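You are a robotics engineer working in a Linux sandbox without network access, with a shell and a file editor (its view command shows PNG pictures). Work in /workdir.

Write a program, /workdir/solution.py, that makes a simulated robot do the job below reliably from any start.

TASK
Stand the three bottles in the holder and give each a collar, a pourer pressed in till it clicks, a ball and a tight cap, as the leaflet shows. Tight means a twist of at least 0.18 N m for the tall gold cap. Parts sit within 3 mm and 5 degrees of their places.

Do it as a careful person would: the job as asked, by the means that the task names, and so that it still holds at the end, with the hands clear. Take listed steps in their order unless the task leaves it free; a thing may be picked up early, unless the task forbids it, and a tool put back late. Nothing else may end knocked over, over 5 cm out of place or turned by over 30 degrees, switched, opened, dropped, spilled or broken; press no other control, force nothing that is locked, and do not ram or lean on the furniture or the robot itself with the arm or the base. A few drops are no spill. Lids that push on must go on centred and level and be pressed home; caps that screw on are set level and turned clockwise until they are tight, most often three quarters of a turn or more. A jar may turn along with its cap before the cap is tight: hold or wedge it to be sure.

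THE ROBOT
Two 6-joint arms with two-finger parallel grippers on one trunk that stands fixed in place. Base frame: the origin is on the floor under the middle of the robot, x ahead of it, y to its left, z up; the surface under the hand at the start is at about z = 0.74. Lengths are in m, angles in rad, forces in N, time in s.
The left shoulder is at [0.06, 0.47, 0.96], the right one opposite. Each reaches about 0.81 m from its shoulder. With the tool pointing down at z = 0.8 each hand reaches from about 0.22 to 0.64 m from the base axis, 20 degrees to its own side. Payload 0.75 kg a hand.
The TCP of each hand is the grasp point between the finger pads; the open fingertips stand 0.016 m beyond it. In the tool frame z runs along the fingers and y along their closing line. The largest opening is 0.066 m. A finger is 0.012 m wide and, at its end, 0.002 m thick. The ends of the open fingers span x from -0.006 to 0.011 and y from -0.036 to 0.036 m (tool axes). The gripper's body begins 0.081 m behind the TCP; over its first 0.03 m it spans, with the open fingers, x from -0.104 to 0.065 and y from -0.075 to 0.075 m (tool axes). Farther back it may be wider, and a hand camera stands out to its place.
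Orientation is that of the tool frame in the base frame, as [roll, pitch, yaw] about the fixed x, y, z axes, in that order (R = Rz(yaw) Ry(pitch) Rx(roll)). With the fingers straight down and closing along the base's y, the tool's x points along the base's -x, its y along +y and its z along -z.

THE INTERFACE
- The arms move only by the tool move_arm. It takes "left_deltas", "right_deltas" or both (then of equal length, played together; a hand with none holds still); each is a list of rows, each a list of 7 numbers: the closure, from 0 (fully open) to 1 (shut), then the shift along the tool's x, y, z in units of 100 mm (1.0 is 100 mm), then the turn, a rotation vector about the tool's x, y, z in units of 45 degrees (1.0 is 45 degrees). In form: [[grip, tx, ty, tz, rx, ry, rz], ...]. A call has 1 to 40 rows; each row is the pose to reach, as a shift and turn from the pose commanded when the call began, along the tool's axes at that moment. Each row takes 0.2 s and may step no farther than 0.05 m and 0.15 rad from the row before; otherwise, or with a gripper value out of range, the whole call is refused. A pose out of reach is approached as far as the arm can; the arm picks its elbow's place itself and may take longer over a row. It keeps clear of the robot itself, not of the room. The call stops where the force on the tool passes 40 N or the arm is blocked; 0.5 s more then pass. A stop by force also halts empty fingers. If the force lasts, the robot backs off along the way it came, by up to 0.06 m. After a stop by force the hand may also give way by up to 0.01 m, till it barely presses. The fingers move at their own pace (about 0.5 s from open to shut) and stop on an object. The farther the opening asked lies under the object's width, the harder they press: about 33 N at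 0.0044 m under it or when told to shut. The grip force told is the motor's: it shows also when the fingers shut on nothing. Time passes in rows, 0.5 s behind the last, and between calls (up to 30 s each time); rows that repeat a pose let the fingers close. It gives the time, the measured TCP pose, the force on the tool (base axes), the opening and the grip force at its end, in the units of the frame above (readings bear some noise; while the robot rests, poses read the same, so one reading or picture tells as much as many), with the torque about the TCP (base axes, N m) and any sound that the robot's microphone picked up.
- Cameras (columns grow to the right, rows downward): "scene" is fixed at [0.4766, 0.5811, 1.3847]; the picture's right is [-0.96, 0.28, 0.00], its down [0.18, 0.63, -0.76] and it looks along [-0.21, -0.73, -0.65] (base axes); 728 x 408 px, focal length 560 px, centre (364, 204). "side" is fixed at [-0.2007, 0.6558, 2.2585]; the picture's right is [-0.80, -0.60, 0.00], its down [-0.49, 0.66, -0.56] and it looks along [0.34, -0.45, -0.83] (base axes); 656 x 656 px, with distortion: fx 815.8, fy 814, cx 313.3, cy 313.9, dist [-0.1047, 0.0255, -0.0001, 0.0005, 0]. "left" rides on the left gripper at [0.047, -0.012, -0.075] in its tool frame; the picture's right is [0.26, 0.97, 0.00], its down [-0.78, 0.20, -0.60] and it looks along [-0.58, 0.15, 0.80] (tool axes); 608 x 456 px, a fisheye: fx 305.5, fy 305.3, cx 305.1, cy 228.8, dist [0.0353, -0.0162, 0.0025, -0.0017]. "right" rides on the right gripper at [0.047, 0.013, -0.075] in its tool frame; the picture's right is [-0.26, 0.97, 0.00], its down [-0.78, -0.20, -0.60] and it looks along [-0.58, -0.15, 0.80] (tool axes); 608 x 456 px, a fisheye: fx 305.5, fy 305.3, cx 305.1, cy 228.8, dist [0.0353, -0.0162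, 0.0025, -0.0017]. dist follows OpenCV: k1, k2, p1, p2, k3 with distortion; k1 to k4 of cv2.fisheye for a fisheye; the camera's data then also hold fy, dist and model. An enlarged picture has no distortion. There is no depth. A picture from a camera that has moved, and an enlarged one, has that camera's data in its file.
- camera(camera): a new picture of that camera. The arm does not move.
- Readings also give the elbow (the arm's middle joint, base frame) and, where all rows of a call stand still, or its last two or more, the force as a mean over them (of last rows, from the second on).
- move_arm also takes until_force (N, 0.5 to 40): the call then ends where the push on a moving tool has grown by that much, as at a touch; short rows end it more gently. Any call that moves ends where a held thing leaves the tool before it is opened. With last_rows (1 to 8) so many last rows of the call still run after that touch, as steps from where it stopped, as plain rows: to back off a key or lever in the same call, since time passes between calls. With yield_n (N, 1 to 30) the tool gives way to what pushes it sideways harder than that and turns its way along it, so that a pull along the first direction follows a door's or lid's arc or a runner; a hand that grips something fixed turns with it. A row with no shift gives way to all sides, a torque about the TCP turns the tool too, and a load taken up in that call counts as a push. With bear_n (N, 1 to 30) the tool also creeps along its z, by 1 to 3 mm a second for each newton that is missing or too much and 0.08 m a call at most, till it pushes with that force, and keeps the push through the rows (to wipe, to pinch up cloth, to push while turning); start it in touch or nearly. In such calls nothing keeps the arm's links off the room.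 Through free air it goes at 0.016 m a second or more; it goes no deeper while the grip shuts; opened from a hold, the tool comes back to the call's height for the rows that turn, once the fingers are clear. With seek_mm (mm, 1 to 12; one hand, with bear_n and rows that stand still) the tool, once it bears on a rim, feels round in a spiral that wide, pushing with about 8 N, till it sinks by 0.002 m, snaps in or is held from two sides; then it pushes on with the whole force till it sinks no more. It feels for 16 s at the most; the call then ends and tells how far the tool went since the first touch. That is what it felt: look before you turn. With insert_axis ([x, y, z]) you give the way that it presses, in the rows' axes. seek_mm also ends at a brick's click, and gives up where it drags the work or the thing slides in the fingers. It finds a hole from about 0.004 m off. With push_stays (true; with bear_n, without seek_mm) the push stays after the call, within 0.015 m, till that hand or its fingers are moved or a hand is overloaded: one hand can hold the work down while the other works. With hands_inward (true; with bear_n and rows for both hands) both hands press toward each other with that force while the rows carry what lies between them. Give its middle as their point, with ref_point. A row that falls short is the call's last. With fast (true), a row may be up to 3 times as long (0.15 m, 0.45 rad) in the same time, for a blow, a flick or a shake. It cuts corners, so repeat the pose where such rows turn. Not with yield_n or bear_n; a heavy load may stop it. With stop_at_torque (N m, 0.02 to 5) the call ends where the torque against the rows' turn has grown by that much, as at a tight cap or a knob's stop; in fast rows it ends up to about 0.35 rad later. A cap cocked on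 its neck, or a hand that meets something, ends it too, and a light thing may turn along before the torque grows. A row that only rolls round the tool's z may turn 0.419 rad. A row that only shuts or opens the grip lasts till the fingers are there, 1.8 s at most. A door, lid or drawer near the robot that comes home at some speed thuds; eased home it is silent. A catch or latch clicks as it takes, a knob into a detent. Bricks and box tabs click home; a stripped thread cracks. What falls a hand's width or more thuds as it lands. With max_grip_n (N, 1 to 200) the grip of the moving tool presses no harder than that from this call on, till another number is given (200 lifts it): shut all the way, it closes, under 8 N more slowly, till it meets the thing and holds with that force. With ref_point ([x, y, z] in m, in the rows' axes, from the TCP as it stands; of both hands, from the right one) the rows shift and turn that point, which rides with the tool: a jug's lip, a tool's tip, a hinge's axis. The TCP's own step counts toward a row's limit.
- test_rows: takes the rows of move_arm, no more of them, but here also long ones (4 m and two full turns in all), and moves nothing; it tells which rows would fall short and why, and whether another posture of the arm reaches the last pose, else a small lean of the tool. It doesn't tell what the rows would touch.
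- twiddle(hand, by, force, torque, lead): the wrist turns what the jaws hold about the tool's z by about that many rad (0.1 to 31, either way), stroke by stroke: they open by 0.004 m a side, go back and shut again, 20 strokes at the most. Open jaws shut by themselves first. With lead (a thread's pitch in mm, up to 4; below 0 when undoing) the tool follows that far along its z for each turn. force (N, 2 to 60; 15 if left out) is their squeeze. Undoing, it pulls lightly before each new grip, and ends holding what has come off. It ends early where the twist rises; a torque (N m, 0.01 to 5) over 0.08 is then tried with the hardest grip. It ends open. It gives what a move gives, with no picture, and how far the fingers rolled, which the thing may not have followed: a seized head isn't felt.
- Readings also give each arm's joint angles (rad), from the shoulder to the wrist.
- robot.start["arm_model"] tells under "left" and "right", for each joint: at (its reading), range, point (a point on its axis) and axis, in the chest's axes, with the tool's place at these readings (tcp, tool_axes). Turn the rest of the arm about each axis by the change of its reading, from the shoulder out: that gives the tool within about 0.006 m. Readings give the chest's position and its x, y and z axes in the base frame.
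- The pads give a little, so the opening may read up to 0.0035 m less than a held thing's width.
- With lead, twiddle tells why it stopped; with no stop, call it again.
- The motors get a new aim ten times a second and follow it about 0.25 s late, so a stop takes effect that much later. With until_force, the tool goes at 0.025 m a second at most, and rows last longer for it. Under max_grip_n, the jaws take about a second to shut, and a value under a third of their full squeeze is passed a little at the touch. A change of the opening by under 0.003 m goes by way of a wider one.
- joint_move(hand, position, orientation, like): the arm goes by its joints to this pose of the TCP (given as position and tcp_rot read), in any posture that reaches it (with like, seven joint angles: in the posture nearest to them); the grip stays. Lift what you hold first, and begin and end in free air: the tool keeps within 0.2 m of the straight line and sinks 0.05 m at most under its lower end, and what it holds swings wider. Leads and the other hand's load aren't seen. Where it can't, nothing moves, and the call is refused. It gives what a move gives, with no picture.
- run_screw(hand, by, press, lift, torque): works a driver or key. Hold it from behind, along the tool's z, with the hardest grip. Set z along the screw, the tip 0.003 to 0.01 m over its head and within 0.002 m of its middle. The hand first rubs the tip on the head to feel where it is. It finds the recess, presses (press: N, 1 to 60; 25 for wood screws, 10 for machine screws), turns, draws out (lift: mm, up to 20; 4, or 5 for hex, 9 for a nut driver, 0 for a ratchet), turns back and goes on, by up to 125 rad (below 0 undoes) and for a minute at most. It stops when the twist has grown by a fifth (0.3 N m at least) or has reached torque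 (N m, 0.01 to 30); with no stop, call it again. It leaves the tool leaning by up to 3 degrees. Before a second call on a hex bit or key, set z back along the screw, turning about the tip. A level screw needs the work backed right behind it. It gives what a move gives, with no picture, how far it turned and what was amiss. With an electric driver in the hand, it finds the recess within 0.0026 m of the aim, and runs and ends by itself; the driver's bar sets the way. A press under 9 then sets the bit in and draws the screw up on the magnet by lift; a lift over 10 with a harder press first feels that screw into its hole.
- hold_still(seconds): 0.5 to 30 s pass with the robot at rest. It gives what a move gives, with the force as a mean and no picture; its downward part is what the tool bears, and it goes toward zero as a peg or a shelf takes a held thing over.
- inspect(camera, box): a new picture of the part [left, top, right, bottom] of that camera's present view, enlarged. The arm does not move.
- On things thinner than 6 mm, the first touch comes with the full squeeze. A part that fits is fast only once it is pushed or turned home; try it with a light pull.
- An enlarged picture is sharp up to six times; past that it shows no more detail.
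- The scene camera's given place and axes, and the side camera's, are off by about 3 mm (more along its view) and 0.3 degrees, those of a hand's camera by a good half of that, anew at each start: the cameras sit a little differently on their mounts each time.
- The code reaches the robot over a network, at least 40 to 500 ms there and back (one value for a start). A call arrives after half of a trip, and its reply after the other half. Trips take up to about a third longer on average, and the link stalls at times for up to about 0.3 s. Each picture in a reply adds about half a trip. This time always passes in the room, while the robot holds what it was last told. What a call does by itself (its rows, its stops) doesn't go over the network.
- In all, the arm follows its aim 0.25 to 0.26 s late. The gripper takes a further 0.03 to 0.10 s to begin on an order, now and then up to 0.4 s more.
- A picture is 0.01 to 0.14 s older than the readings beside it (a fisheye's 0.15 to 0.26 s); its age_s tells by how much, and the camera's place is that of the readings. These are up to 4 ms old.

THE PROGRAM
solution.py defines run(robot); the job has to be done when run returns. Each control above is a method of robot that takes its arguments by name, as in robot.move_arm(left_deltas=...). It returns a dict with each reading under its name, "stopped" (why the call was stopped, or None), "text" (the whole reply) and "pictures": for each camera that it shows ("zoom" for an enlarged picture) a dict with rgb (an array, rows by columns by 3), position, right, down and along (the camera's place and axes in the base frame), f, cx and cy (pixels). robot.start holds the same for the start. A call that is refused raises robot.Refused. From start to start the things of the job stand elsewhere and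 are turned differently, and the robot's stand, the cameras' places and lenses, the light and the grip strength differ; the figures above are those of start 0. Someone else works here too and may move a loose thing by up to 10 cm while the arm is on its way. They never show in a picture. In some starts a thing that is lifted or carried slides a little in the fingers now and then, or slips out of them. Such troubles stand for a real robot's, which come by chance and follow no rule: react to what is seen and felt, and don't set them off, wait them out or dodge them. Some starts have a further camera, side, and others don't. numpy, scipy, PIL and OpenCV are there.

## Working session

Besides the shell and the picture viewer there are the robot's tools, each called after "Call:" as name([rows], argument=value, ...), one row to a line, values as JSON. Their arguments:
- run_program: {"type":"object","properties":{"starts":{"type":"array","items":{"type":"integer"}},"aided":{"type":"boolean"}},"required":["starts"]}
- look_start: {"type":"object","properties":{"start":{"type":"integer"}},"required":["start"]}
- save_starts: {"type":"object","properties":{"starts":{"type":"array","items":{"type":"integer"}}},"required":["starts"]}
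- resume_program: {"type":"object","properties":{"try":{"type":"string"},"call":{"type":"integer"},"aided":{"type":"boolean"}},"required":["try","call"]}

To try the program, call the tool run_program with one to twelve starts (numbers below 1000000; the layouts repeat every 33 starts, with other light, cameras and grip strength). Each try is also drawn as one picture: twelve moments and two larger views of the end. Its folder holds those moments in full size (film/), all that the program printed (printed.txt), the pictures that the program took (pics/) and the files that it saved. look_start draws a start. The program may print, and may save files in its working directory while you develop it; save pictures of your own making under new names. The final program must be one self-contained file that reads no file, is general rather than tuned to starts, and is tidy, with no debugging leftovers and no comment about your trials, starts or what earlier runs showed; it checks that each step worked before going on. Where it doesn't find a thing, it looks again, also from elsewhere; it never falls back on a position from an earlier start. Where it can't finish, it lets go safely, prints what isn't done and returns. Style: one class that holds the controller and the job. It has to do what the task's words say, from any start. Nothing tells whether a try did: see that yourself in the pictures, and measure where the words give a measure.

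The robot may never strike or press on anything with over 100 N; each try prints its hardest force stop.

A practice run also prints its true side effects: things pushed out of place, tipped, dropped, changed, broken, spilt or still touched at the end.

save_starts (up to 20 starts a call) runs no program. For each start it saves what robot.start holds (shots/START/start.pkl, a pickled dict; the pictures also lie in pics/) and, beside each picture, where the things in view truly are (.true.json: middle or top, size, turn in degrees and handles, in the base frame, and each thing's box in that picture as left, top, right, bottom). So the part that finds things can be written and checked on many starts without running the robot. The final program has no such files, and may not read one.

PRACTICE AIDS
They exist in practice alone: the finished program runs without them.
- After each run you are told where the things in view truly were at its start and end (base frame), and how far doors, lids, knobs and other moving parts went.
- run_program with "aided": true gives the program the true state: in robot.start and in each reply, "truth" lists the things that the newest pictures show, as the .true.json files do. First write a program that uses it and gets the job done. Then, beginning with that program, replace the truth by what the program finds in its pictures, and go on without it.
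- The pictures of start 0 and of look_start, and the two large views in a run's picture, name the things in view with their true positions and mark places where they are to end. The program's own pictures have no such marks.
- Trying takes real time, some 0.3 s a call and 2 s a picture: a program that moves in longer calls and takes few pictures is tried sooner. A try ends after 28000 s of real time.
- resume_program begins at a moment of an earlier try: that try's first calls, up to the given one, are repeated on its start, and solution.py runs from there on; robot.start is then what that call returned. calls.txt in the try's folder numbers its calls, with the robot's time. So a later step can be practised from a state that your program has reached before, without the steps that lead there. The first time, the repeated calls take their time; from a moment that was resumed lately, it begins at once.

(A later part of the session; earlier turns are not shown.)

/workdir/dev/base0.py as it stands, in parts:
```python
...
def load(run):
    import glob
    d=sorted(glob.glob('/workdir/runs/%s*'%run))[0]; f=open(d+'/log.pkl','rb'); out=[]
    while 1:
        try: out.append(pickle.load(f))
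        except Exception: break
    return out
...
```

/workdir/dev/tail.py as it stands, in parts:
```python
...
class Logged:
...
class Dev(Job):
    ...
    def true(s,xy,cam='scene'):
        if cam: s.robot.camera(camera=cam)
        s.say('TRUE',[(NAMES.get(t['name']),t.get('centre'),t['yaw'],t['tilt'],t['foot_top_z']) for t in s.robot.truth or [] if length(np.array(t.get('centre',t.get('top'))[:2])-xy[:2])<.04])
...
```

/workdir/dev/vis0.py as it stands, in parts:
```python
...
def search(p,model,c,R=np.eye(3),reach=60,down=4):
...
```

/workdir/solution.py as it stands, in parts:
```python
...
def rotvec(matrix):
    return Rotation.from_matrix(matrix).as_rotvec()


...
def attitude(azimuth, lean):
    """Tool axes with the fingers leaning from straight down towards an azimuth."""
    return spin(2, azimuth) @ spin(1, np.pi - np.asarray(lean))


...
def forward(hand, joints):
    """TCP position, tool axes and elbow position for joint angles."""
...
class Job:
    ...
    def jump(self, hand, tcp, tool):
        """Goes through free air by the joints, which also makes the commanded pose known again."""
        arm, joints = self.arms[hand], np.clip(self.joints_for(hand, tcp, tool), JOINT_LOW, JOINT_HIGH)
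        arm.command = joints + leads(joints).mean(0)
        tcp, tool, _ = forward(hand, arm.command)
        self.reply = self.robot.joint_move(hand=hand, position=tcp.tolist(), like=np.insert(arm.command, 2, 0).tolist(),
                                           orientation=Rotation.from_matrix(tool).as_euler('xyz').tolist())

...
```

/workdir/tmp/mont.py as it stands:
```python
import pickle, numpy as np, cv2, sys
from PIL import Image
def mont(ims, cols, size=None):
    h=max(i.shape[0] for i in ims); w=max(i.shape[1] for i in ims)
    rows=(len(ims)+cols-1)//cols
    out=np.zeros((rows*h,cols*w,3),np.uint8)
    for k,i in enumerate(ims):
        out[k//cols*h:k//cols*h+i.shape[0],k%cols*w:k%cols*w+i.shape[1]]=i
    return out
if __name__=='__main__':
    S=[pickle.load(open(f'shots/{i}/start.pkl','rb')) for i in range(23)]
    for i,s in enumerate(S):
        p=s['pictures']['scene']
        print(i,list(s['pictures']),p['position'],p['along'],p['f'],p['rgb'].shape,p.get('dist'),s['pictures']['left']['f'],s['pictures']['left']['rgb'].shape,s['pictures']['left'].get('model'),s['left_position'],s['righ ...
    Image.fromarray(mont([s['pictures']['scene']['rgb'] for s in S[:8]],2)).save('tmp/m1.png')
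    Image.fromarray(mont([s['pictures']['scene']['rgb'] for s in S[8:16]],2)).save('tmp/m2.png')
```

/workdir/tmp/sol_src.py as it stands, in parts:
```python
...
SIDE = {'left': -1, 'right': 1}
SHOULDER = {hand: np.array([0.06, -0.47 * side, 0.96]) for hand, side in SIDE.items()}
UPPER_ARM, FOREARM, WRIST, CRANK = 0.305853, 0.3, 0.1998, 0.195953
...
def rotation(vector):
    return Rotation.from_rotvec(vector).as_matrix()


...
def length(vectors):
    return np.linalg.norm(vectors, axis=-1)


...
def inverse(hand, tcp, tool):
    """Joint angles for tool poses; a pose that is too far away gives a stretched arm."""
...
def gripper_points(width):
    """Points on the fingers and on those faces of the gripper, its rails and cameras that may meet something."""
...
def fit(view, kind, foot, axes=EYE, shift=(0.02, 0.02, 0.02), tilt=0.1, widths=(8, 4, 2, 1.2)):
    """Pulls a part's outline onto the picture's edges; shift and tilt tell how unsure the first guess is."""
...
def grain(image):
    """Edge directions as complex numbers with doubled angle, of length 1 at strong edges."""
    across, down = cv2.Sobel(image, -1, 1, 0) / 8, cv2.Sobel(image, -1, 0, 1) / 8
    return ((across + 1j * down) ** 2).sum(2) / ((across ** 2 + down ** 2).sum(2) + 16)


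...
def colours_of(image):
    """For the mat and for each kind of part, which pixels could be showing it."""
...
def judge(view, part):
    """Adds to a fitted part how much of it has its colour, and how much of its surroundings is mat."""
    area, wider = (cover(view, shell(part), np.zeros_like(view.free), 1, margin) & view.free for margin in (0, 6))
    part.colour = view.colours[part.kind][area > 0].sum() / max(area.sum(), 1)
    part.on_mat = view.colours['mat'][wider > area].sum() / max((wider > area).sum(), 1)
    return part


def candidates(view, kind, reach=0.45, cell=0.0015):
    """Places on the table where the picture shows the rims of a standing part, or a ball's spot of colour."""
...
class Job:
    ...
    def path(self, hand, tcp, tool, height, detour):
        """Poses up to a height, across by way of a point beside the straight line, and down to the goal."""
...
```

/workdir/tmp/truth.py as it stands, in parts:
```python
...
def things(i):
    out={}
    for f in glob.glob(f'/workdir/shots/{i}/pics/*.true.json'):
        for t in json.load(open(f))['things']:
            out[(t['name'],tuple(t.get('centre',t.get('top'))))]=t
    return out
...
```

Call:
resume_program(try="014_start0", call=195, aided=true)

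```text
start 0: the program crashed; ended at 317 s after 35 calls; force stops 0; side effects: cl cap is still touched; picture: runs/018_start0/film.png
truly, at the start (base frame, m): small red bottle middle [0.509, 0.172, 0.815], turned -25.0 degrees; neck collar middle [0.317, -0.258, 0.746], turned -42.0 degrees; valve ball middle [0.437, -0.194, 0.746], turned -162.0 degrees; small red bottle middle [0.238, 0.017, 0.815], turned -108.0 degrees; neck collar middle [0.39, -0.504, 0.746], turned -143.0 degrees; valve ball middle [0.515, 0.039, 0.746], turned 129.0 degrees; small red bottle middle [0.447, 0.079, 0.815], turned 71.0 degrees; neck collar middle [0.45, -0.406, 0.746], turned 27.0 degrees; valve ball middle [0.553, -0.107, 0.746], turned -100.0 degrees; pourer middle [0.257, -0.144, 0.753], turned 143.0 degrees; tall gold cap middle [0.565, -0.413, 0.759], turned 127.0 degrees; pourer middle [0.525, -0.317, 0.753], turned -3.0 degrees; tall gold cap middle [0.42, -0.304, 0.759], turned -87.0 degrees; pourer middle [0.409, -0.252, 0.753], turned -12.0 degrees; tall gold cap middle [0.263, -0.347, 0.759], turned 118.0 degrees; ball rest middle [0.485, -0.08, 0.744], turned -90.0 degrees
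truly, at the end (base frame, m): small red bottle middle [0.509, 0.172, 0.815], turned -25.0 degrees; neck collar middle [0.317, -0.258, 0.746], turned -42.0 degrees; small red bottle middle [0.345, -0.138, 0.827], turned 118.0 degrees; neck collar middle [0.39, -0.504, 0.746], turned -143.0 degrees; valve ball middle [0.515, 0.039, 0.746], turned 129.0 degrees; small red bottle middle [0.447, 0.079, 0.815], turned 71.0 degrees; neck collar middle [0.333, -0.135, 0.877], turned -51.0 degrees; valve ball middle [0.553, -0.107, 0.746], turned -100.0 degrees; pourer middle [0.257, -0.144, 0.753], turned 143.0 degrees; tall gold cap middle [0.565, -0.413, 0.759], turned 127.0 degrees; pourer middle [0.525, -0.317, 0.753], turned -3.0 degrees; tall gold cap middle [0.327, -0.133, 0.902], turned -11.0 degrees; tall gold cap middle [0.263, -0.347, 0.759], turned 118.0 degrees; ball rest middle [0.485, -0.08, 0.744], turned -90.0 degrees; leaflet middle [0.697, -0.035, 0.873], turned -94.0 degrees
Traceback (most recent call last):
  File "solution.py", line 914, in run
    for i,(f,o) in enumerate([(5,0),(5,0),(5,.005),(5,.010),(5,.014),(5,.018),(5,.022),(5,.026),(5,.030),(5,.034),(5,.038),(8,.038),(8,.042),(5,.03),(5,.015),(5,0)]): turn(round(.25*(i+1),2),f,o)
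                                                                                                                                                                       ~~~~^^^^^^^^^^^^^^^^^^^^^^^^
  File "solution.py", line 910, in turn
    s.send(h,s.joints_for(h,s.base+T@(z*UP)+np.outer(.0295*np.sin(abs(th)),UP)-Rs@load.foot,Rs)+b)
    ~~~~~~^^^^^^^^^^^^^^^^^^^^^^^^^^^^^^^^^^^^^^^^^^^^^^^^^^^^^^^^^^^^^^^^^^^^^^^^^^^^^^^^^^^^^^^^
  File "solution.py", line 626, in send
    raise Setback('the %s arm was stopped: %s' % (hand, self.reply['stopped'] or 'out of reach'))
RuntimeError: the right arm was stopped: stopped in row 3 (right hand): the held thing left the tool; the commanded pose is now the measured one
```

```bash
cd /workdir && grep -E "turn|SAVED" runs/018_start0/trace.txt | cut -c1-220; tail -30 runs/018_start0/calls.txt | cut -c1-100 | head -12
```

```text
3 282/15 turn 1.95 2 0 got 1.942 lag 0.008 [-2.3  3.2] [  1.2   2.3 138.5] 0.04 8.5 bottle -159.0 tilt 0 0.746 [0.361, -0.141, 0.899] rel 110.0
10 297/34 SAVED cap4
12 298/40 turn 0.25 5 0 got 0.257 lag 0.015 [ 2.  -0.4] [  0.6  -0.1 139.5] 0.11 14.8 bottle -161.0 tilt 0 0.746 [0.361, -0.142, 0.898] rel 121.0
14 300/46 turn 0.5 5 0 got 0.517 lag 0.007 [-0.6  3.7] [ -0.8  -1.  139.1] 0.06 6.2 bottle -175.0 tilt 0 0.746 [0.359, -0.142, 0.898] rel 121.0
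16 301/52 turn 0.75 5 0.005 got 0.803 lag 0.014 [6.2 4.4] [ -2.6  -0.2 139.5] 0.13 6.5 bottle 171.0 tilt 1 0.746 [0.357, -0.141, 0.899] rel 121.0
18 303/58 turn 1.0 5 0.01 got 1.099 lag 0.011 [6.1 9.2] [ -5.6   3.3 140.4] 0.11 5.8 bottle 157.0 tilt 3 0.745 [0.353, -0.136, 0.9] rel 122.0
20 304/63 turn 1.25 5 0.014 got 1.380 lag 0.012 [7.9 8.5] [ -9.4   5.  140.7] 0.15 8.0 bottle 143.0 tilt 5 0.746 [0.35, -0.134, 0.9] rel 122.0
22 306/69 turn 1.5 5 0.018 got 1.658 lag 0.016 [7.3 8.7] [-12.8   8.2 141. ] 0.19 6.9 bottle 130.0 tilt 7 0.745 [0.347, -0.131, 0.901] rel 123.0
24 308/75 turn 1.75 5 0.022 got 1.916 lag 0.038 [11.7 11.2] [-13.9   9.6 141.3] 0.52 6.1 bottle 125.0 tilt 8 0.745 [0.345, -0.13, 0.901] rel 128.0
26 309/80 turn 2.0 5 0.026 got 2.197 lag 0.035 [12.2 16. ] [-16.2  11.9 141. ] 0.48 6.0 bottle 117.0 tilt 9 0.744 [0.343, -0.128, 0.901] rel 129.0
28 311/84 turn 2.25 5 0.03 got 2.494 lag 0.015 [18.9 18.9] [-16.3  13.5 140.5] 0.14 6.5 bottle 116.0 tilt 9 0.744 [0.34, -0.13, 0.901] rel 129.0
30 312/88 turn 2.5 5 0.034 got 2.751 lag 0.034 [27.3 21. ] [-16.2  13.5 140.1] 0.43 4.2 bottle 116.0 tilt 10 0.744 [0.338, -0.131, 0.901] rel 129.0
32 314/93 turn 2.75 5 0.038 got 3.026 lag 0.036 [36.7 30.2] [-13.3  14.8 140.6] 0.43 6.6 bottle 116.0 tilt 11 0.743 [0.336, -0.131, 0.901] rel 129.0
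34 316/98 turn 3.0 8 0.038 got 3.282 lag 0.027 [40.4 53.6] [-10.4  14.7 141.8] 0.28 8.9 bottle 117.0 tilt 12 0.743 [0.333, -0.13, 0.901] rel 129.0
201 292.7 s move_arm
202 293.7 s move_arm
203 294.7 s move_arm
204 295.7 s move_arm
205 296.9 s move_arm
206 298.2 s move_arm
207 298.3 s camera
208 299.8 s move_arm
209 299.9 s camera
210 301.4 s move_arm
211 301.4 s camera
212 303.0 s move_arm
```

View /workdir/runs/018_start0/film.png

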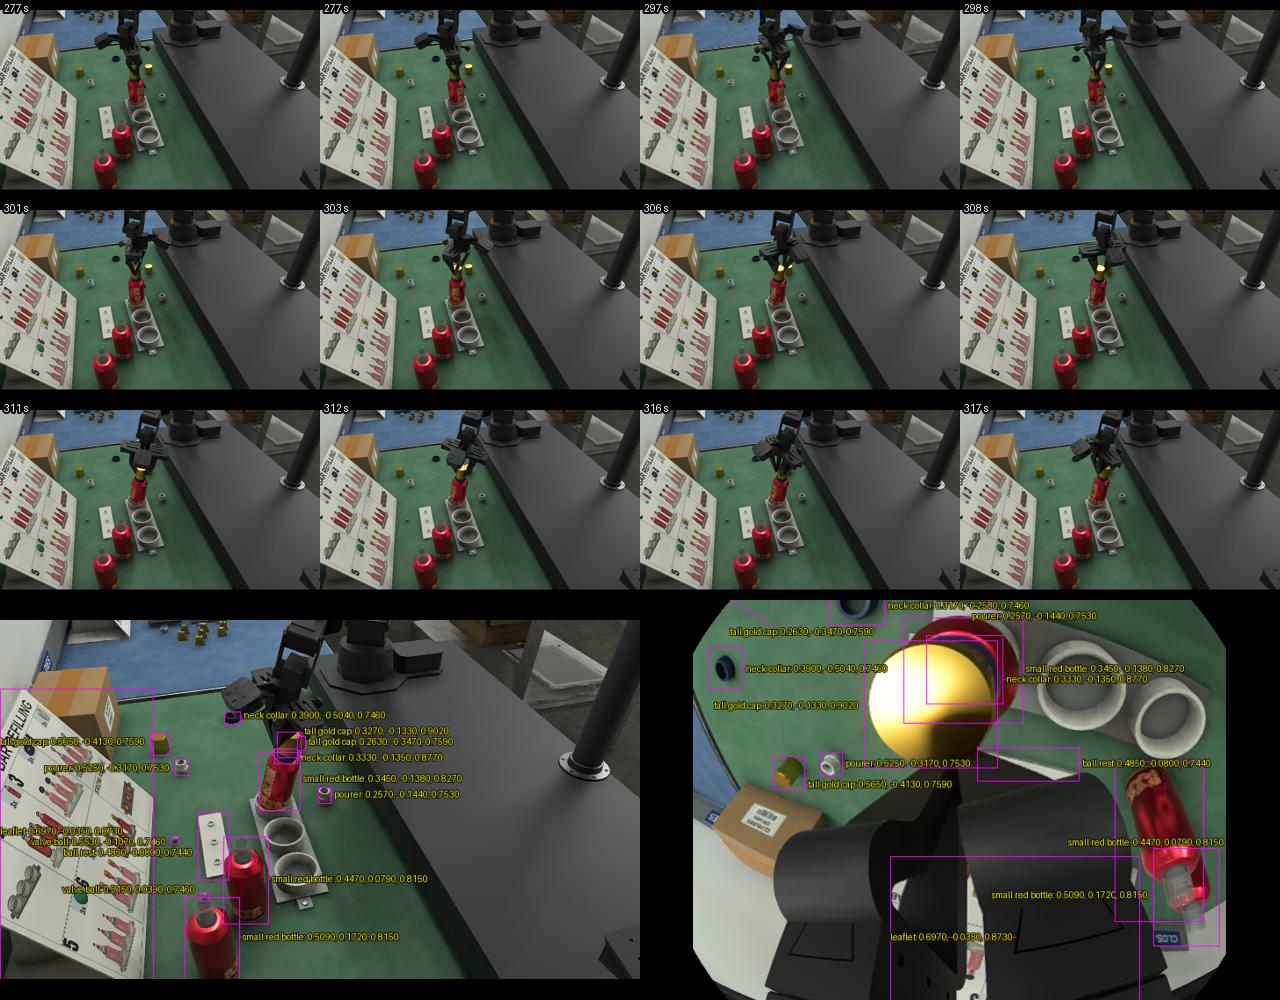

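```bash
cd /workdir
cat tmp/truth.py; ls shots/4 shots/4/pics; python -c "
import json
d=json.load(open('shots/4/pics/000_scene.true.json')) 
print(type(d), d.keys() if isinstance(d,dict) else '')
for t in (d if isinstance(d,list) else d['things']):
    if not any(k in t['name'] for k in('collar','pourer','cap','red')): print(t)
" | cut -c1-400
```

```text
import json,glob,numpy as np
def things(i):
    out={}
    for f in glob.glob(f'/workdir/shots/{i}/pics/*.true.json'):
        for t in json.load(open(f))['things']:
            out[(t['name'],tuple(t.get('centre',t.get('top'))))]=t
    return out
if __name__=='__main__':
    A={}
    for i in range(23):
        T=things(i)
        s=''
        for n in ['ball rest','small red bottle','valve ball']:
            s+=' | '+n[-4:]+' '+' '.join('(%.2f,%.2f%s)'%(c[0],c[1],(',%.3f'%c[2] if n=='valve ball' and c[2]>0.747 else (',%d'%T[(m,c)]['yaw'] if n=='ball rest' else ''))) for m,c in T if m==n)
        print(i,len(T),s)
        for (n,c),t in T.items(): A.setdefault(n,[]).append(list(c)+t['size']+[t.get('tilt',0)])
    for n,a in A.items():
        a=np.array(a); print(n,len(a),a.min(0),a.max(0))
shots/4:
pics
start.pkl

shots/4/pics:
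000_left.json
000_left.png
000_left.true.json
000_right.json
000_right.png
000_right.true.json
000_scene.json
000_scene.png
000_scene.true.json
000_side.json
000_side.png
000_side.true.json
<class 'dict'> dict_keys(['time_s', 'things'])
{'name': 'valve ball', 'centre': [0.308, -0.196, 0.746], 'size': [0.013, 0.013, 0.013], 'yaw': 90.0, 'tilt': 0, 'foot_top_z': [0.74, 0.753]}
{'name': 'valve ball', 'centre': [0.24, -0.286, 0.746], 'size': [0.013, 0.013, 0.013], 'yaw': -108.0, 'tilt': 0, 'foot_top_z': [0.74, 0.753]}
{'name': 'valve ball', 'centre': [0.364, -0.048, 0.752], 'size': [0.013, 0.013, 0.013], 'yaw': 108.0, 'tilt': 0, 'foot_top_z': [0.746, 0.759]}
{'name': 'ball rest', 'centre': [0.485, -0.18, 0.744], 'size': [0.16, 0.044, 0.009], 'yaw': -90.0, 'tilt': 0, 'foot_top_z': [0.74, 0.749], 'box': [367, 171, 437, 209]}
```

```bash
cd /workdir && export OMP_NUM_THREADS=1 && cat > tmp/rg.py <<'E'
import sys; sys.path.insert(0,'/workdir/dev')
from tools import *
out={}; ims=[]
for i in range(23):
    st=pickle.load(open(f'/workdir/shots/{i}/start.pkl','rb')); p=st['pictures']['scene']
    v=Record(focal=np.array([p['f'],p.get('fy',p['f'])]),fisheye=None,centre=np.array([p['cx'],p['cy']]),eye=np.array(p['position']),axes=np.array([p['right'],p['down'],p['along']]))
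    v.image=cv2.GaussianBlur(p['rgb'].astype(np.float32),(0,0),.7); v.colours,v.slant=colours_of(v.image),np.angle(grain(v.image))/2; v.free=np.ones(v.image.shape[:2],np.uint8)
    R=[judge(v,fit(v,'ring',f,shift=(.02,.02,.001),tilt=.005,widths=(3,1.8,1.1))) for f in candidates(v,'ring',reach=1.0)]
    R=sorted([r for r in R if r.score>.3 and .25<r.foot[0]<.55 and -.4<r.foot[1]<.15],key=lambda r:r.foot[1])
    T=things(i); rest=[(c[:2],t['yaw']) for (n,c),t in T.items() if n=='ball rest']
    print(i,' '.join('(%.3f,%.3f R%.2f L%.2f)'%(*r.foot[:2],length((r.foot-SHOULDER['right'])[:2]),length((r.foot-SHOULDER['left'])[:2])) for r in R),rest,[(c,round(min([length(r.foot[:2]-c[:2]) for r in R]+[9]),3)) for (n,c),t in T.items() if n=='valve ball' and c[2]>.747],flush=True)
    out[i]=[r.foot for r in R]
pickle.dump(out,open('/workdir/tmp/rings.pkl','wb'))
E
python tmp/rg.py
```

```text
0 (0.363,-0.133 R0.45 L0.67) (0.363,-0.041 R0.53 L0.59) (0.364,0.050 R0.60 L0.52) [((0.485, -0.08), -90.0)] []
1 (0.417,-0.195 R0.45 L0.75) (0.417,-0.102 R0.51 L0.67) [((0.535, -0.13), -90.0)] []
2 (0.307,-0.290 R0.31 L0.80) (0.307,-0.198 R0.37 L0.71) (0.306,-0.107 R0.44 L0.63) [((0.435, -0.23), -90.0)] []
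3 (0.408,-0.195 R0.44 L0.75) (0.409,-0.102 R0.51 L0.67) [((0.516, -0.241), -104.0)] [((0.52, -0.274, 0.752), np.float64(0.137))]
4 (0.361,-0.244 R0.38 L0.78) (0.361,-0.152 R0.44 L0.69) (0.361,-0.060 R0.51 L0.61) [((0.485, -0.18), -90.0)] [((0.364, -0.048, 0.752), np.float64(0.012))]
5 (0.365,-0.134 R0.45 L0.68) (0.365,-0.041 R0.53 L0.60) (0.365,0.051 R0.60 L0.52) [((0.485, -0.08), -90.0)] []
6 (0.414,-0.293 R0.40 L0.84) (0.417,-0.201 R0.45 L0.76) (0.417,-0.108 R0.51 L0.68) [((0.535, -0.23), -90.0)] [((0.43, -0.151, 0.752), np.float64(0.045)), ((0.389, -0.332, 0.752), np.float64(0.046))]
7 (0.360,-0.197 R0.41 L0.73) (0.360,-0.105 R0.47 L0.65) (0.360,-0.013 R0.55 L0.57) [((0.485, -0.13), -90.0)] []
8 (0.363,-0.195 R0.41 L0.73) (0.362,-0.102 R0.48 L0.65) (0.362,-0.010 R0.55 L0.57) [((0.485, -0.13), -90.0)] []
9 (0.359,-0.138 R0.45 L0.68) (0.356,-0.041 R0.52 L0.59) (0.358,0.047 R0.60 L0.52) [((0.485, -0.08), -90.0)] []
10 (0.462,-0.294 R0.44 L0.86) (0.461,-0.202 R0.48 L0.78) (0.461,-0.109 R0.54 L0.70) [] []
11 (0.369,-0.193 R0.42 L0.73) (0.369,-0.100 R0.48 L0.65) (0.368,-0.008 R0.56 L0.57) [((0.485, -0.13), -90.0)] [((0.359, -0.101, 0.752), np.float64(0.01))]
12 (0.370,-0.009 R0.56 L0.57) [((0.485, -0.13), -90.0)] [((0.373, -0.058, 0.752), np.float64(0.049))]
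13 (0.407,-0.196 R0.44 L0.75) (0.407,-0.104 R0.50 L0.67) (0.407,-0.012 R0.57 L0.59) [((0.535, -0.13), -90.0)] []
14  [((0.535, -0.08), -90.0)] []
15  [((0.535, -0.13), -90.0)] []
16 (0.360,-0.202 R0.40 L0.74) (0.361,-0.110 R0.47 L0.65) [] []
17 (0.355,-0.097 R0.48 L0.64) (0.355,-0.004 R0.55 L0.56) (0.354,0.088 R0.63 L0.48) [((0.485, -0.03), -90.0)] []
18 (0.461,-0.185 R0.49 L0.77) (0.406,-0.162 R0.46 L0.72) (0.461,-0.092 R0.55 L0.69) [((0.585, -0.13), -90.0)] []
19 (0.364,-0.251 R0.38 L0.78) (0.364,-0.158 R0.44 L0.70) (0.364,-0.066 R0.51 L0.62) [((0.485, -0.18), -90.0)] []
20 (0.355,-0.189 R0.41 L0.72) (0.354,-0.097 R0.48 L0.64) (0.354,-0.005 R0.55 L0.56) [((0.485, -0.13), -90.0)] []
21 (0.409,-0.196 R0.44 L0.75) (0.409,-0.103 R0.51 L0.67) (0.409,-0.011 R0.58 L0.59) [((0.535, -0.13), -90.0)] []
22 (0.460,-0.148 R0.51 L0.74) (0.460,-0.057 R0.58 L0.66) [((0.585, -0.18), -90.0)] []
```

```bash
cd /workdir && export OMP_NUM_THREADS=1 && sed -n 1,200p dev/base0.py | grep -n -A12 "def load" | head -30; cat > tmp/ld.py <<'E'
import sys; sys.path.insert(0,'/workdir/dev')
from tools import *
def data(run):
    L=load(run); out=[]; cmd={}; prev={}
    def J(h,r): return inverse(h,np.array(r[h+'_position']),Rotation.from_euler('xyz',r[h+'_tcp_rot']).as_matrix())
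    for n,name,kw,r in L:
        if name=='joint_move': cmd[kw['hand']]=(np.array(kw['position']),Rotation.from_euler('xyz',kw['orientation']).as_matrix())
        if name=='move_arm':
            for h in SIDE:
                if h+'_deltas' in kw and h in cmd:
                    rows=np.array(kw[h+'_deltas']); p,R=cmd[h]; cmd[h]=(p+R@rows[-1,1:4]/10,R@rotation(rows[-1,4:]*np.pi/4))
                    if r['stopped'] or 'out of reach' in r['text']: del cmd[h]; continue
                    hold=int((abs(rows[:,1:]-rows[-1,1:]).max(1)<1e-9).sum())-1
                    out.append(dict(n=n,h=h,q=J(h,r),e=inverse(h,*cmd[h])-J(h,r),dq=J(h,r)-prev[h],hold=hold,rows=len(rows),w=r[h+'_gripper_width'],g=r[h+'_gripper_force'],F=r[h+'_contact_force'],z=r[h+'_position'][2]))
        if 'left_position' in r: prev={h:J(h,r) for h in SIDE}
    return out
def grav(q):
    hand=np.sin(q[1]+q[2])*np.cos(q[4])+np.cos(q[1]+q[2])*np.cos(q[3])*np.sin(q[4]); fore=.24*np.sin(q[1]+q[2])+.05*hand
    return .43*np.sin(q[1]+CRANK)+fore,fore,hand
if __name__=='__main__':
    for d in data(sys.argv[1]):
        if abs(d['dq'][1:3]).max()>.001: print(d['n'],d['h'][0],d['rows'],d['hold'],'w%.0f'%(d['w']*1e3) if d['g']>10 else '-','g %.2f %.2f'%grav(d['q'])[:2],'e',np.round(d['e']*1e3).astype(int),'dq',np.round(d['dq'][1:3]*1e3).astype(int))
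E
python tmp/ld.py 011_start0 | head -75
```

```text
47:def load(run):
48-    import glob
49-    d=sorted(glob.glob('/workdir/runs/%s*'%run))[0]; f=open(d+'/log.pkl','rb'); out=[]
50-    while 1:
51-        try: out.append(pickle.load(f))
52-        except Exception: break
53-    return out
54-def pic_of(r,name=None):
55-    p=dict(r['pictures'][name] if name else list(r['pictures'].values())[0])
56-    if p['rgb'].ndim<3: p['rgb']=cv2.imdecode(p['rgb'],1)
57-    return p
58-class Base:
59-    def __init__(s,robot):
3 r 8 2 - g 0.32 0.22 e [ 5  3 -3  3 -2  5] dq [ 462 -294]
5 r 12 2 - g 0.48 0.23 e [  2 -19  -2   3  -3  -3] dq [ 411 -619]
7 r 19 2 - g 0.49 0.26 e [-5 -9  5  6 -4 -9] dq [-64 200]
9 r 31 2 - g 0.45 0.24 e [  3 -20   4  -4  -3   3] dq [-64  79]
11 r 17 0 - g 0.14 0.24 e [  0 -22   2  -2  -4   7] dq [-756  644]
12 l 10 2 - g 0.36 0.22 e [ 3  0  6  0 -9 -4] dq [ 559 -419]
14 l 10 2 - g 0.56 0.22 e [  6 -33  15  -3 -14  -4] dq [ 607 -994]
16 l 14 2 - g 0.52 0.25 e [ -3 -38  -4   3  -1  -6] dq [-243  557]
18 l 26 2 - g 0.52 0.23 e [  3 -36 -12  -3   6  -2] dq [  43 -137]
20 l 17 0 - g 0.14 0.24 e [ -3 -19   4   0  -8   0] dq [-968  989]
21 r 22 2 - g 0.55 0.24 e [  3   5 -16   2   8   1] dq [1065 -873]
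23 r 5 1 - g 0.56 0.23 e [-2 -4  2  3 -1  3] dq [44 55]
24 r 2 1 - g 0.56 0.23 e [-2 -6  2  0 -5  3] dq [4 5]
26 r 4 0 w26 g 0.56 0.24 e [ -1 -61   0   1  -8   0] dq [-10 -68]
27 r 13 2 w26 g 0.50 0.23 e [ -1  -4   2   0 -12  -4] dq [-175  218]
29 r 4 1 w26 g 0.46 0.22 e [  5 -13 -10  -1   3   3] dq [-96 227]
30 r 2 1 w26 g 0.46 0.22 e [  4 -43 -20   1   7   2] dq [-3 -2]
31 r 2 1 w26 g 0.46 0.22 e [  4 -45 -18  -3   5   2] dq [ 0 -2]
34 r 2 1 w26 g 0.46 0.23 e [  3 -46 -19  -5   0   3] dq [ 0 -3]
35 r 2 1 w26 g 0.46 0.23 e [  4 -45 -17  -1  -5   5] dq [-1 -4]
37 r 2 0 w26 g 0.46 0.22 e [ 1  2 -5  1 -4  0] dq [ 0 17]
38 r 2 0 w26 g 0.46 0.22 e [-3  0 -4  2 -3 -7] dq [8 8]
39 r 2 0 w26 g 0.46 0.22 e [-3 -2 -4  3 -1 -8] dq [9 9]
40 r 2 0 w26 g 0.46 0.22 e [-3 -2 -1  4 -6 -8] dq [8 7]
41 r 2 0 w26 g 0.47 0.22 e [-3 -5  3  4 -7 -7] dq [7 2]
42 r 2 0 w26 g 0.47 0.22 e [-2 -5  1  5 -3 -7] dq [0 2]
43 r 2 0 w26 g 0.47 0.22 e [-3 -5 -2  8 -3 -9] dq [1 3]
45 r 2 1 - g 0.47 0.22 e [  1 -25 -10   1   0  -1] dq [-1  1]
46 r 6 2 - g 0.46 0.23 e [  0 -40 -14   3   2  -1] dq [ -63 -102]
49 r 16 2 - g 0.43 0.17 e [ 0 -3 -2 -2  1  5] dq [114 429]
51 r 5 1 - g 0.44 0.16 e [-1  3 -6 -5  2  7] dq [57  7]
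52 r 2 1 - g 0.44 0.15 e [-1 -2 -6  1 -3 -1] dq [9 0]
53 r 2 1 w39 g 0.44 0.15 e [ 0 -1 -8 -1  3  5] dq [0 2]
54 r 4 0 w39 g 0.43 0.17 e [  0 -35 -20   2   7   4] dq [-83  -2]
55 r 17 2 w39 g 0.51 0.23 e [ 2 -6 -4 -1  6 -3] dq [  43 -607]
57 r 4 1 w39 g 0.46 0.23 e [ -2 -14   6   2  -4  -7] dq [-107  225]
58 r 2 1 w39 g 0.46 0.23 e [ -2 -45  -3   1  -3  -4] dq [ -1 -17]
59 r 2 1 w39 g 0.46 0.23 e [-3 -6  3  3  4 -6] dq [4 4]
60 r 2 1 w39 g 0.46 0.23 e [ -4 -46   2   3  -6  -7] dq [-12  20]
61 r 2 1 w39 g 0.46 0.23 e [ -3 -44   1  -6  -3   3] dq [-2  1]
63 r 2 0 w39 g 0.46 0.22 e [-3 -6  1 -2 -3 -3] dq [ 9 14]
64 r 2 0 w39 g 0.46 0.22 e [-2 -5  5  5 -6 -3] dq [9 9]
65 r 2 0 w39 g 0.46 0.22 e [-2 -4  2  5 -5 -2] dq [ 7 13]
66 r 2 0 w39 g 0.46 0.22 e [-1 -6  7  5 -8  0] dq [11  5]
67 r 2 0 w39 g 0.46 0.22 e [-1  0  2  4 -7  4] dq [ 2 14]
68 r 2 0 w39 g 0.46 0.22 e [ 1  0 -1  4  0 -2] dq [1 4]
69 r 2 0 w39 g 0.47 0.22 e [  1  -4 -11  -1  -5   3] dq [ 4 -7]
70 r 2 0 w39 g 0.46 0.22 e [ 2 -4  2 -1  1  2] dq [0 4]
71 r 2 0 w39 g 0.47 0.22 e [ 2 -4  4  1 -1  1] dq [ 1 -1]
75 r 6 2 - g 0.45 0.23 e [ -2 -39 -17   2   4  -5] dq [-68 -93]
78 r 11 2 - g 0.45 0.18 e [-2 -4 -1  3  1 -6] dq [126 330]
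80 r 5 1 - g 0.46 0.17 e [-1 -5  2 -1 -2 -1] dq [60  2]
81 r 2 1 - g 0.46 0.17 e [ 0 -7  1 -5 -2  5] dq [8 1]
83 r 4 0 w24 g 0.45 0.18 e [  0 -43  -9  -2  -2   3] dq [-71 -15]
84 r 13 2 w24 g 0.48 0.23 e [  2  -8  10   2 -11  -3] dq [ -72 -422]
86 r 4 1 w24 g 0.45 0.23 e [-1 -2  4  3 -5 -1] dq [-47 129]
87 r 2 1 w24 g 0.45 0.23 e [ 0 -3  3  3 -5 -2] dq [1 6]
89 r 2 0 w24 g 0.45 0.23 e [ 0  4 -3  4 -4 -2] dq [ 0 21]
90 r 2 0 w24 g 0.45 0.23 e [ 1  4 -4 -1 -2  2] dq [ 6 12]
91 r 2 0 w24 g 0.45 0.23 e [ 3  3 -3 -3  2  4] dq [5 5]
92 r 2 0 w24 g 0.46 0.23 e [  2  -4 -11   0  -6   3] dq [  7 -10]
93 r 2 0 w24 g 0.46 0.23 e [ 2 -1  2  5  4  4] dq [-3  5]
94 r 3 0 w24 g 0.46 0.23 e [ 0 10 11  3  1 -1] dq [0 1]
95 r 3 0 w24 g 0.45 0.23 e [ 1 21 11  3  8  0] dq [-5  7]
96 r 3 0 w24 g 0.45 0.23 e [ 1 28 15  3  7  3] dq [-5  9]
97 r 3 0 w24 g 0.45 0.23 e [ 0 37 16  5 10 -1] dq [-8 12]
98 r 3 0 w24 g 0.45 0.22 e [ 0 40 27  7  7  0] dq [-4  6]
101 r 6 2 - g 0.44 0.24 e [ -3 -35 -18   1   3  -1] dq [ -59 -109]
104 r 23 2 - g 0.50 0.19 e [ 1 -1 -5 -1 -2  6] dq [336 115]
106 r 5 1 - g 0.51 0.18 e [  1   4 -12   4  -2  -2] dq [49 -6]
107 r 2 1 - g 0.51 0.18 e [  1   2 -12   2   2   0] dq [10  0]
108 r 2 1 - g 0.51 0.18 e [  0   2 -11   3   2  -1] dq [ 1 -1]
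109 r 2 1 - g 0.51 0.18 e [  1   2 -13   0   3   1] dq [1 1]
111 r 4 0 w11 g 0.51 0.19 e [ -1 -41 -17  -2   4   3] dq [-71  -3]
112 r 13 2 w11 g 0.42 0.23 e [ 0  7 -8  0 -1 -1] dq [-354   12]
```

```bash
cd /workdir && cat > dev/exp3.py <<'E'
def run(robot):
    import re
    s=Dev(Logged(robot)); out=[]
    for h in('left','right'): s.jump(h,np.array([0.27,-0.55*SIDE[h],1.07]),attitude(0,0))
    h='right'; arm=s.arms[h]; first=True
    for y,z,lean in((-.15,.758,0),(-.47,.758,0),(-.3,.758,0),(-.62,.758,0),(-.15,.80,0),(-.15,.85,0),(-.15,.89,0),(-.47,.85,0),(-.47,.95,0),(-.47,1.05,0),(-.15,.758,.5),(-.15,.758,-.3),(0,.758,0)):
        for az in np.radians(np.arange(0,360,30)):
            xs=np.arange(.40,.08,-.01); tool=attitude(az,lean); Q=inverse(h,np.c_[xs,0*xs+y,0*xs+z],np.tile(tool,(len(xs),1,1)))
            tcps,tools,_=forward(h,np.r_[np.linspace(arm.command,Q[0],9)[:-1],Q])
            rows=np.c_[np.full(len(tcps),.3),(tcps-tcps[0])@tools[0]*10,rotvec(tools[0].T@tools)*4/np.pi][1:]
            r=s.robot.test_rows(right_deltas=rows.tolist())
            if first: print(r.keys(),r['text']); first=False
            out.append((y,z,lean,az,r['text'])); _pk.dump(out,open('/workdir/tmp/self.pkl','wb'))
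E
cat src/*.py dev/tail.py dev/exp3.py > solution.py
```

```text
(no output)
```

Call:
run_program(starts=[0], aided=true)

```text
start 0: the program ran to its end; ended at 18 s after 158 calls; force stops 0; side effects: none; picture: runs/019_start0/film.png
truly, at the start (base frame, m): small red bottle middle [0.509, 0.172, 0.815], turned -25.0 degrees; neck collar middle [0.317, -0.258, 0.746], turned -42.0 degrees; valve ball middle [0.437, -0.194, 0.746], turned -162.0 degrees; small red bottle middle [0.238, 0.017, 0.815], turned -108.0 degrees; neck collar middle [0.39, -0.504, 0.746], turned -143.0 degrees; valve ball middle [0.515, 0.039, 0.746], turned 129.0 degrees; small red bottle middle [0.447, 0.079, 0.815], turned 71.0 degrees; neck collar middle [0.45, -0.406, 0.746], turned 27.0 degrees; valve ball middle [0.553, -0.107, 0.746], turned -100.0 degrees; pourer middle [0.257, -0.144, 0.753], turned 143.0 degrees; tall gold cap middle [0.565, -0.413, 0.759], turned 127.0 degrees; pourer middle [0.525, -0.317, 0.753], turned -3.0 degrees; tall gold cap middle [0.42, -0.304, 0.759], turned -87.0 degrees; pourer middle [0.409, -0.252, 0.753], turned -12.0 degrees; tall gold cap middle [0.263, -0.347, 0.759], turned 118.0 degrees; ball rest middle [0.485, -0.08, 0.744], turned -90.0 degrees
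truly, at the end (base frame, m): small red bottle middle [0.509, 0.172, 0.815], turned -25.0 degrees; neck collar middle [0.317, -0.258, 0.746], turned -42.0 degrees; valve ball middle [0.437, -0.194, 0.746], turned -162.0 degrees; small red bottle middle [0.238, 0.017, 0.815], turned -108.0 degrees; neck collar middle [0.39, -0.504, 0.746], turned -143.0 degrees; valve ball middle [0.515, 0.039, 0.746], turned 129.0 degrees; small red bottle middle [0.447, 0.079, 0.815], turned 71.0 degrees; neck collar middle [0.45, -0.406, 0.746], turned 27.0 degrees; valve ball middle [0.553, -0.107, 0.746], turned -100.0 degrees; pourer middle [0.257, -0.144, 0.753], turned 143.0 degrees; tall gold cap middle [0.565, -0.413, 0.759], turned 127.0 degrees; pourer middle [0.525, -0.317, 0.753], turned -3.0 degrees; tall gold cap middle [0.42, -0.304, 0.759], turned -87.0 degrees; pourer middle [0.409, -0.252, 0.753], turned -12.0 degrees; tall gold cap middle [0.263, -0.347, 0.759], turned 118.0 degrees
dict_keys(['stopped', 'text', 'right hand would fall short', 'truth', 'pictures']) right hand would fall short: row 25, 26, 27, 28, 29, 30, 31, 32, 33, 34, 35, 36, 37, 38, 39 (row 25: the arm would meet the robot's body; short by 0.008 m and 0.0 rad; no clear posture reaches the last pose from here)
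```

```bash
cd /workdir && export OMP_NUM_THREADS=1 && cat > tmp/sf.py <<'E'
import sys,re; sys.path.insert(0,'/workdir/dev')
from tools import *
O=pickle.load(open('/workdir/tmp/self.pkl','rb')); xs=np.arange(.40,.08,-.01); why=set()
for i in range(0,len(O),12):
    a=[];b=[]
    for y,z,lean,az,t in O[i:i+12]:
        m=re.search(r'\(row (\d+): ([^;]*)',t)
        if not m: a.append('  -  '); continue
        k=int(m.group(1)); why.add(m.group(2)); x=xs[k-8] if k>=8 else 9
        a.append('%.2f%s'%(x,'B' if 'body' in m.group(2) else 'x'))
    print(y,z,lean,' '.join(a))
print(why)
E
python tmp/sf.py
```

```text
-0.15 0.758 0 0.23B 0.23B 0.24B 0.24B 0.24B 0.22B 0.20B 9.00x 0.25x 0.24B 0.24B 0.22B
-0.47 0.758 0 0.23B 0.23B 0.24B 0.24B 0.24B 0.26B 0.40x 0.27B 0.24B 0.24B 0.24B 0.22B
-0.3 0.758 0 0.23B 0.23B 0.24B 0.24B 0.24B 0.22B 0.20B 0.37x 0.24B 0.24B 0.24B 0.22B
-0.62 0.758 0 0.22B 0.22B 0.24B 0.24B 0.22B 0.32x 0.40x 0.22B 0.24B 0.24B 0.19B 0.22B
-0.15 0.8 0 0.19B 0.21B 0.23B 0.23B 0.23B 0.22B 0.19B 9.00x 0.26x 0.23B 0.23B 0.21B
-0.15 0.85 0 0.18B 0.20B 0.21B 0.21B 0.20B 0.19B 0.17B 9.00x 0.26x 0.21B 0.21B 0.20B
-0.15 0.89 0   -     -     -     -     -     -     -   9.00x 0.26x   -     -     -  
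-0.47 0.85 0 0.18B 0.20B 0.21B 0.22B 0.22B 0.20B 0.40x 0.20B 0.21B 0.22B 0.22B 0.20B
-0.47 0.95 0 0.12B 0.14B 0.15B 0.15B 0.15B 0.13B 0.40x 0.14B 0.15B 0.15B 0.15B 0.14B
-0.47 1.05 0   -     -     -     -     -     -   0.40x   -     -     -     -     -  
-0.15 0.758 0.5 0.27B 0.26B 0.26B 0.24B 0.23B 0.20B 0.40x 9.00x 0.28x 0.24B 0.26B 0.26B
-0.15 0.758 -0.3 0.18B 0.21B 0.23B 0.24B 0.26B 0.30B 0.31B 9.00x 0.26B 0.24B 0.23B 0.21B
0 0.758 0 0.23B 0.23B 0.24B 0.25B 0.24B 0.22B 0.20B 9.00x 0.36x 0.25B 0.24B 0.22B
{"the arm would meet the robot's body", 'joint 6 at its end (1 is at the shoulder)'}
```

```bash
cd /workdir && export OMP_NUM_THREADS=1 && cat >> tmp/sf.py <<'E'
for z0 in(.845,.86,.87):
  print('z0',z0)
  for i in range(0,len(O),12):
    a=[]
    for y,z,lean,az,t in O[i:i+12]:
        m=re.search(r'\(row (\d+): ([^;]*)',t)
        if not m or 'body' not in m.group(2): a.append('  -  '); continue
        x=xs[int(m.group(1))-8]; P=np.array([x,y,z])+gripper_points(.046)@attitude(az,lean).T
        a.append('%.3f'%P[P[:,2]<z0,0].min(initial=9))
    if z<.88 and y==-.15: print(y,z,lean,' '.join(a))
E
python tmp/sf.py | tail -18
```

```text
z0 0.845
-0.15 0.758 0 0.165 0.159 0.158 0.160 0.158 0.112 0.090   -     -   0.160 0.158 0.149
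-0.15 0.8 0 0.169 0.166 0.176 0.180 0.176 0.176 0.168   -     -   0.180 0.176 0.166
-0.15 0.85 0 0.169 0.177 0.180 0.182 0.174 0.173 0.166   -     -   0.182 0.180 0.177
-0.15 0.758 0.5 0.160 0.149 0.138 0.140 0.168 0.173   -     -     -   0.140 0.138 0.149
-0.15 0.758 -0.3 0.162 0.169 0.160 0.160 0.165 0.160 0.163   -   0.165 0.160 0.160 0.169
z0 0.86
-0.15 0.758 0 0.165 0.159 0.158 0.160 0.158 0.112 0.090   -     -   0.160 0.158 0.149
-0.15 0.8 0 0.165 0.161 0.169 0.174 0.168 0.169 0.163   -     -   0.174 0.169 0.161
-0.15 0.85 0 0.168 0.174 0.177 0.179 0.170 0.169 0.164   -     -   0.179 0.177 0.174
-0.15 0.758 0.5 0.160 0.149 0.138 0.140 0.168 0.173   -     -     -   0.140 0.138 0.149
-0.15 0.758 -0.3 0.139 0.160 0.160 0.140 0.148 0.160 0.163   -   0.148 0.140 0.160 0.160
z0 0.87
-0.15 0.758 0 0.165 0.159 0.143 0.140 0.143 0.104 0.080   -     -   0.140 0.143 0.149
-0.15 0.8 0 0.165 0.161 0.169 0.174 0.168 0.169 0.163   -     -   0.174 0.169 0.161
-0.15 0.85 0 0.165 0.168 0.170 0.173 0.162 0.162 0.159   -     -   0.173 0.170 0.168
-0.15 0.758 0.5 0.160 0.149 0.138 0.140 0.161 0.173   -     -     -   0.140 0.138 0.149
-0.15 0.758 -0.3 0.139 0.160 0.150 0.140 0.148 0.160 0.163   -   0.148 0.140 0.150 0.160
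```

```bash
cd /workdir && export OMP_NUM_THREADS=1 && cat > tmp/t.py <<'E'
import sys,re; sys.path.insert(0,'/workdir/dev')
from tools import *
from ld import *
for n,name,kw,r in load('018_start0'):
    if name=='move_arm' and n>9:
        R=Rotation.from_euler('xyz',r['right_tcp_rot']).as_matrix(); print(n,np.array(r['right_wrist_torque'])@R,r['right_contact_force'],r['right_gripper_width'],r['right_gripper_force'])
print([k for k in r]); 
for n,name,kw,r in load('011_start0'):
    if 'snap' in r['text']: print([k for k in r],r.get('heard'))
E
python tmp/t.py; grep -E "held|spot|grip" runs/011_start0/trace.txt | cut -c1-150
```

```text
10 [-0.121  0.005  0.001] [5.9, 6.8, 0.3] 0.0333 33.0
11 [-0.233 -0.265 -0.116] [6.0, 7.2, 14.8] 0.0333 32.6
13 [ 0.481  0.067 -0.052] [-9.0, -9.9, 6.2] 0.0329 32.7
15 [ 0.34  -0.049 -0.114] [-7.2, -10.0, 6.5] 0.0329 32.4
17 [ 0.327 -0.016 -0.081] [-5.8, -10.5, 5.8] 0.0329 32.8
19 [ 0.242 -0.006 -0.123] [-5.1, -11.2, 8.0] 0.0329 32.0
21 [ 0.201 -0.167 -0.156] [-5.1, -13.1, 6.9] 0.0329 32.3
23 [ 0.326 -0.225 -0.459] [-5.0, -14.2, 6.1] 0.0329 33.1
25 [ 0.019  0.096 -0.502] [-2.0, -13.1, 6.0] 0.0336 32.9
27 [-0.146 -0.136 -0.129] [1.0, -10.7, 6.5] 0.0333 32.8
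29 [-0.439 -0.328 -0.384] [2.9, -15.2, 4.2] 0.0333 32.7
31 [-0.574 -0.021 -0.43 ] [8.9, -13.1, 6.6] 0.0311 26.8
33 [-0.223  0.232 -0.335] [17.3, -4.5, 8.9] 0.0248 21.7
35 [-0.036  0.156  0.013] [-0.6, -3.8, -0.1] 0.0 24.0
['stopped', 'text', 'time', 'left_position', 'left_tcp_rot', 'left_contact_force', 'left_wrist_torque', 'left_gripper_width', 'left_gripper_force', 'left_joint angles', 'left_elbow', 'right_position', 'right_tcp_rot', 'right_contact_force', 'right_wrist_torque', 'right_gripper_width', 'right_gripper_force', 'right_joint angles', 'right_elbow', "right joints allow a turn about the tool's z of", 'chest position', 'chest axes', 'stopped in row 3 (right hand)', 'truth', 'pictures']
['stopped', 'text', 'time', 'left_position', 'left_tcp_rot', 'left_contact_force', 'left_wrist_torque', 'left_gripper_width', 'left_gripper_force', 'left_joint angles', 'left_elbow', 'right_position', 'right_tcp_rot', 'right_contact_force', 'right_wrist_torque', 'right_gripper_width', 'right_gripper_force', 'right_joint angles', 'right_elbow', "right joints allow a turn about the tool's z of", 'chest position', 'chest axes', 'heard', 'truth', 'pictures'] snap
22 61s spot bottle [0.238 0.018 0.74 ] d [ 1.9 -0.1 -0.3] score 0.68 share 1.00 col 0.54
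25 65s grip 0.0259 33.1
28 70s held bottle mid [ 3.9 -0.3 13.3] axis [ 0.006  0.    -1.   ] score 0.61 share 0.78
28 70s spot ring [ 0.362 -0.14   0.746] d [ 0.6 -0.6  0.5] score 0.76 share 1.00 col 0.95
47 89s spot bottle [ 0.362 -0.141  0.746] d [ 0.4 -0.3 -0.9] score 0.63 share 1.00 col 0.59
50 93s spot collar [ 0.452 -0.405  0.74 ] d [ 0.4 -0.2  0.7] score 0.71 share 1.00 col 0.58
53 98s grip 0.0388 32.8
56 103s held collar mid [ 4.5 -0.3 12.1] axis [ 0.     0.002 -1.   ] score 0.70 share 0.89
56 103s spot bottle [ 0.362 -0.141  0.746] d [-0.7 -1.5 -1.2] score 0.75 share 0.93 col 0.64
76 124s spot collar [ 0.361 -0.141  0.865] d [0.4 1.  0.9] score 0.46 share 1.00 col 0.31
79 127s spot pourer [ 0.411 -0.251  0.74 ] d [ 1.  -0.6  0.8] score 0.73 share 1.00 col 0.98
82 131s grip 0.0238 33.2
85 136s held pourer mid [ 4.9 -0.4 10.4] axis [-0.002 -0.007 -1.   ] score 0.52 share 0.82
85 136s spot bottle [ 0.362 -0.141  0.746] d [-0.7  0.2 -2.4] score 0.62 share 1.00 col 0.42
102 154s spot pourer [ 0.361 -0.14   0.883] d [1.7 0.1 1.9] score 0.70 share 1.00 col 1.00
105 159s spot ball [ 0.439 -0.192  0.74 ] d [ 0.4 -0.3  1.2] score 0.68 share 1.00 col 1.00
110 165s grip 0.0112 33.0
113 170s held ball mid [ 3.8 -0.2 13.4] axis [ 0.     0.001 -1.   ] score 0.52 share 0.50
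113 170s spot pourer [ 0.361 -0.14   0.883] d [1.6 0.4 2. ] score 0.69 share 1.00 col 0.71
126 183s spot ball [ 0.363 -0.14   0.899] d [-1.  -0.8  0.5] score 0.56 share 1.00 col 0.98
129 186s spot cap [ 0.422 -0.303  0.74 ] d [0.6 0.4 0.9] score 0.69 share 1.00 col 0.88
134 192s grip 0.0329 32.7
137 197s held cap mid [ 4.6 -0.2  9.4] axis [-0.005  0.    -1.   ] score 0.84 share 0.63
137 197s spot pourer [ 0.361 -0.14   0.883] d [1.6 0.3 1.8] score 0.76 share 1.00 col 0.57
```

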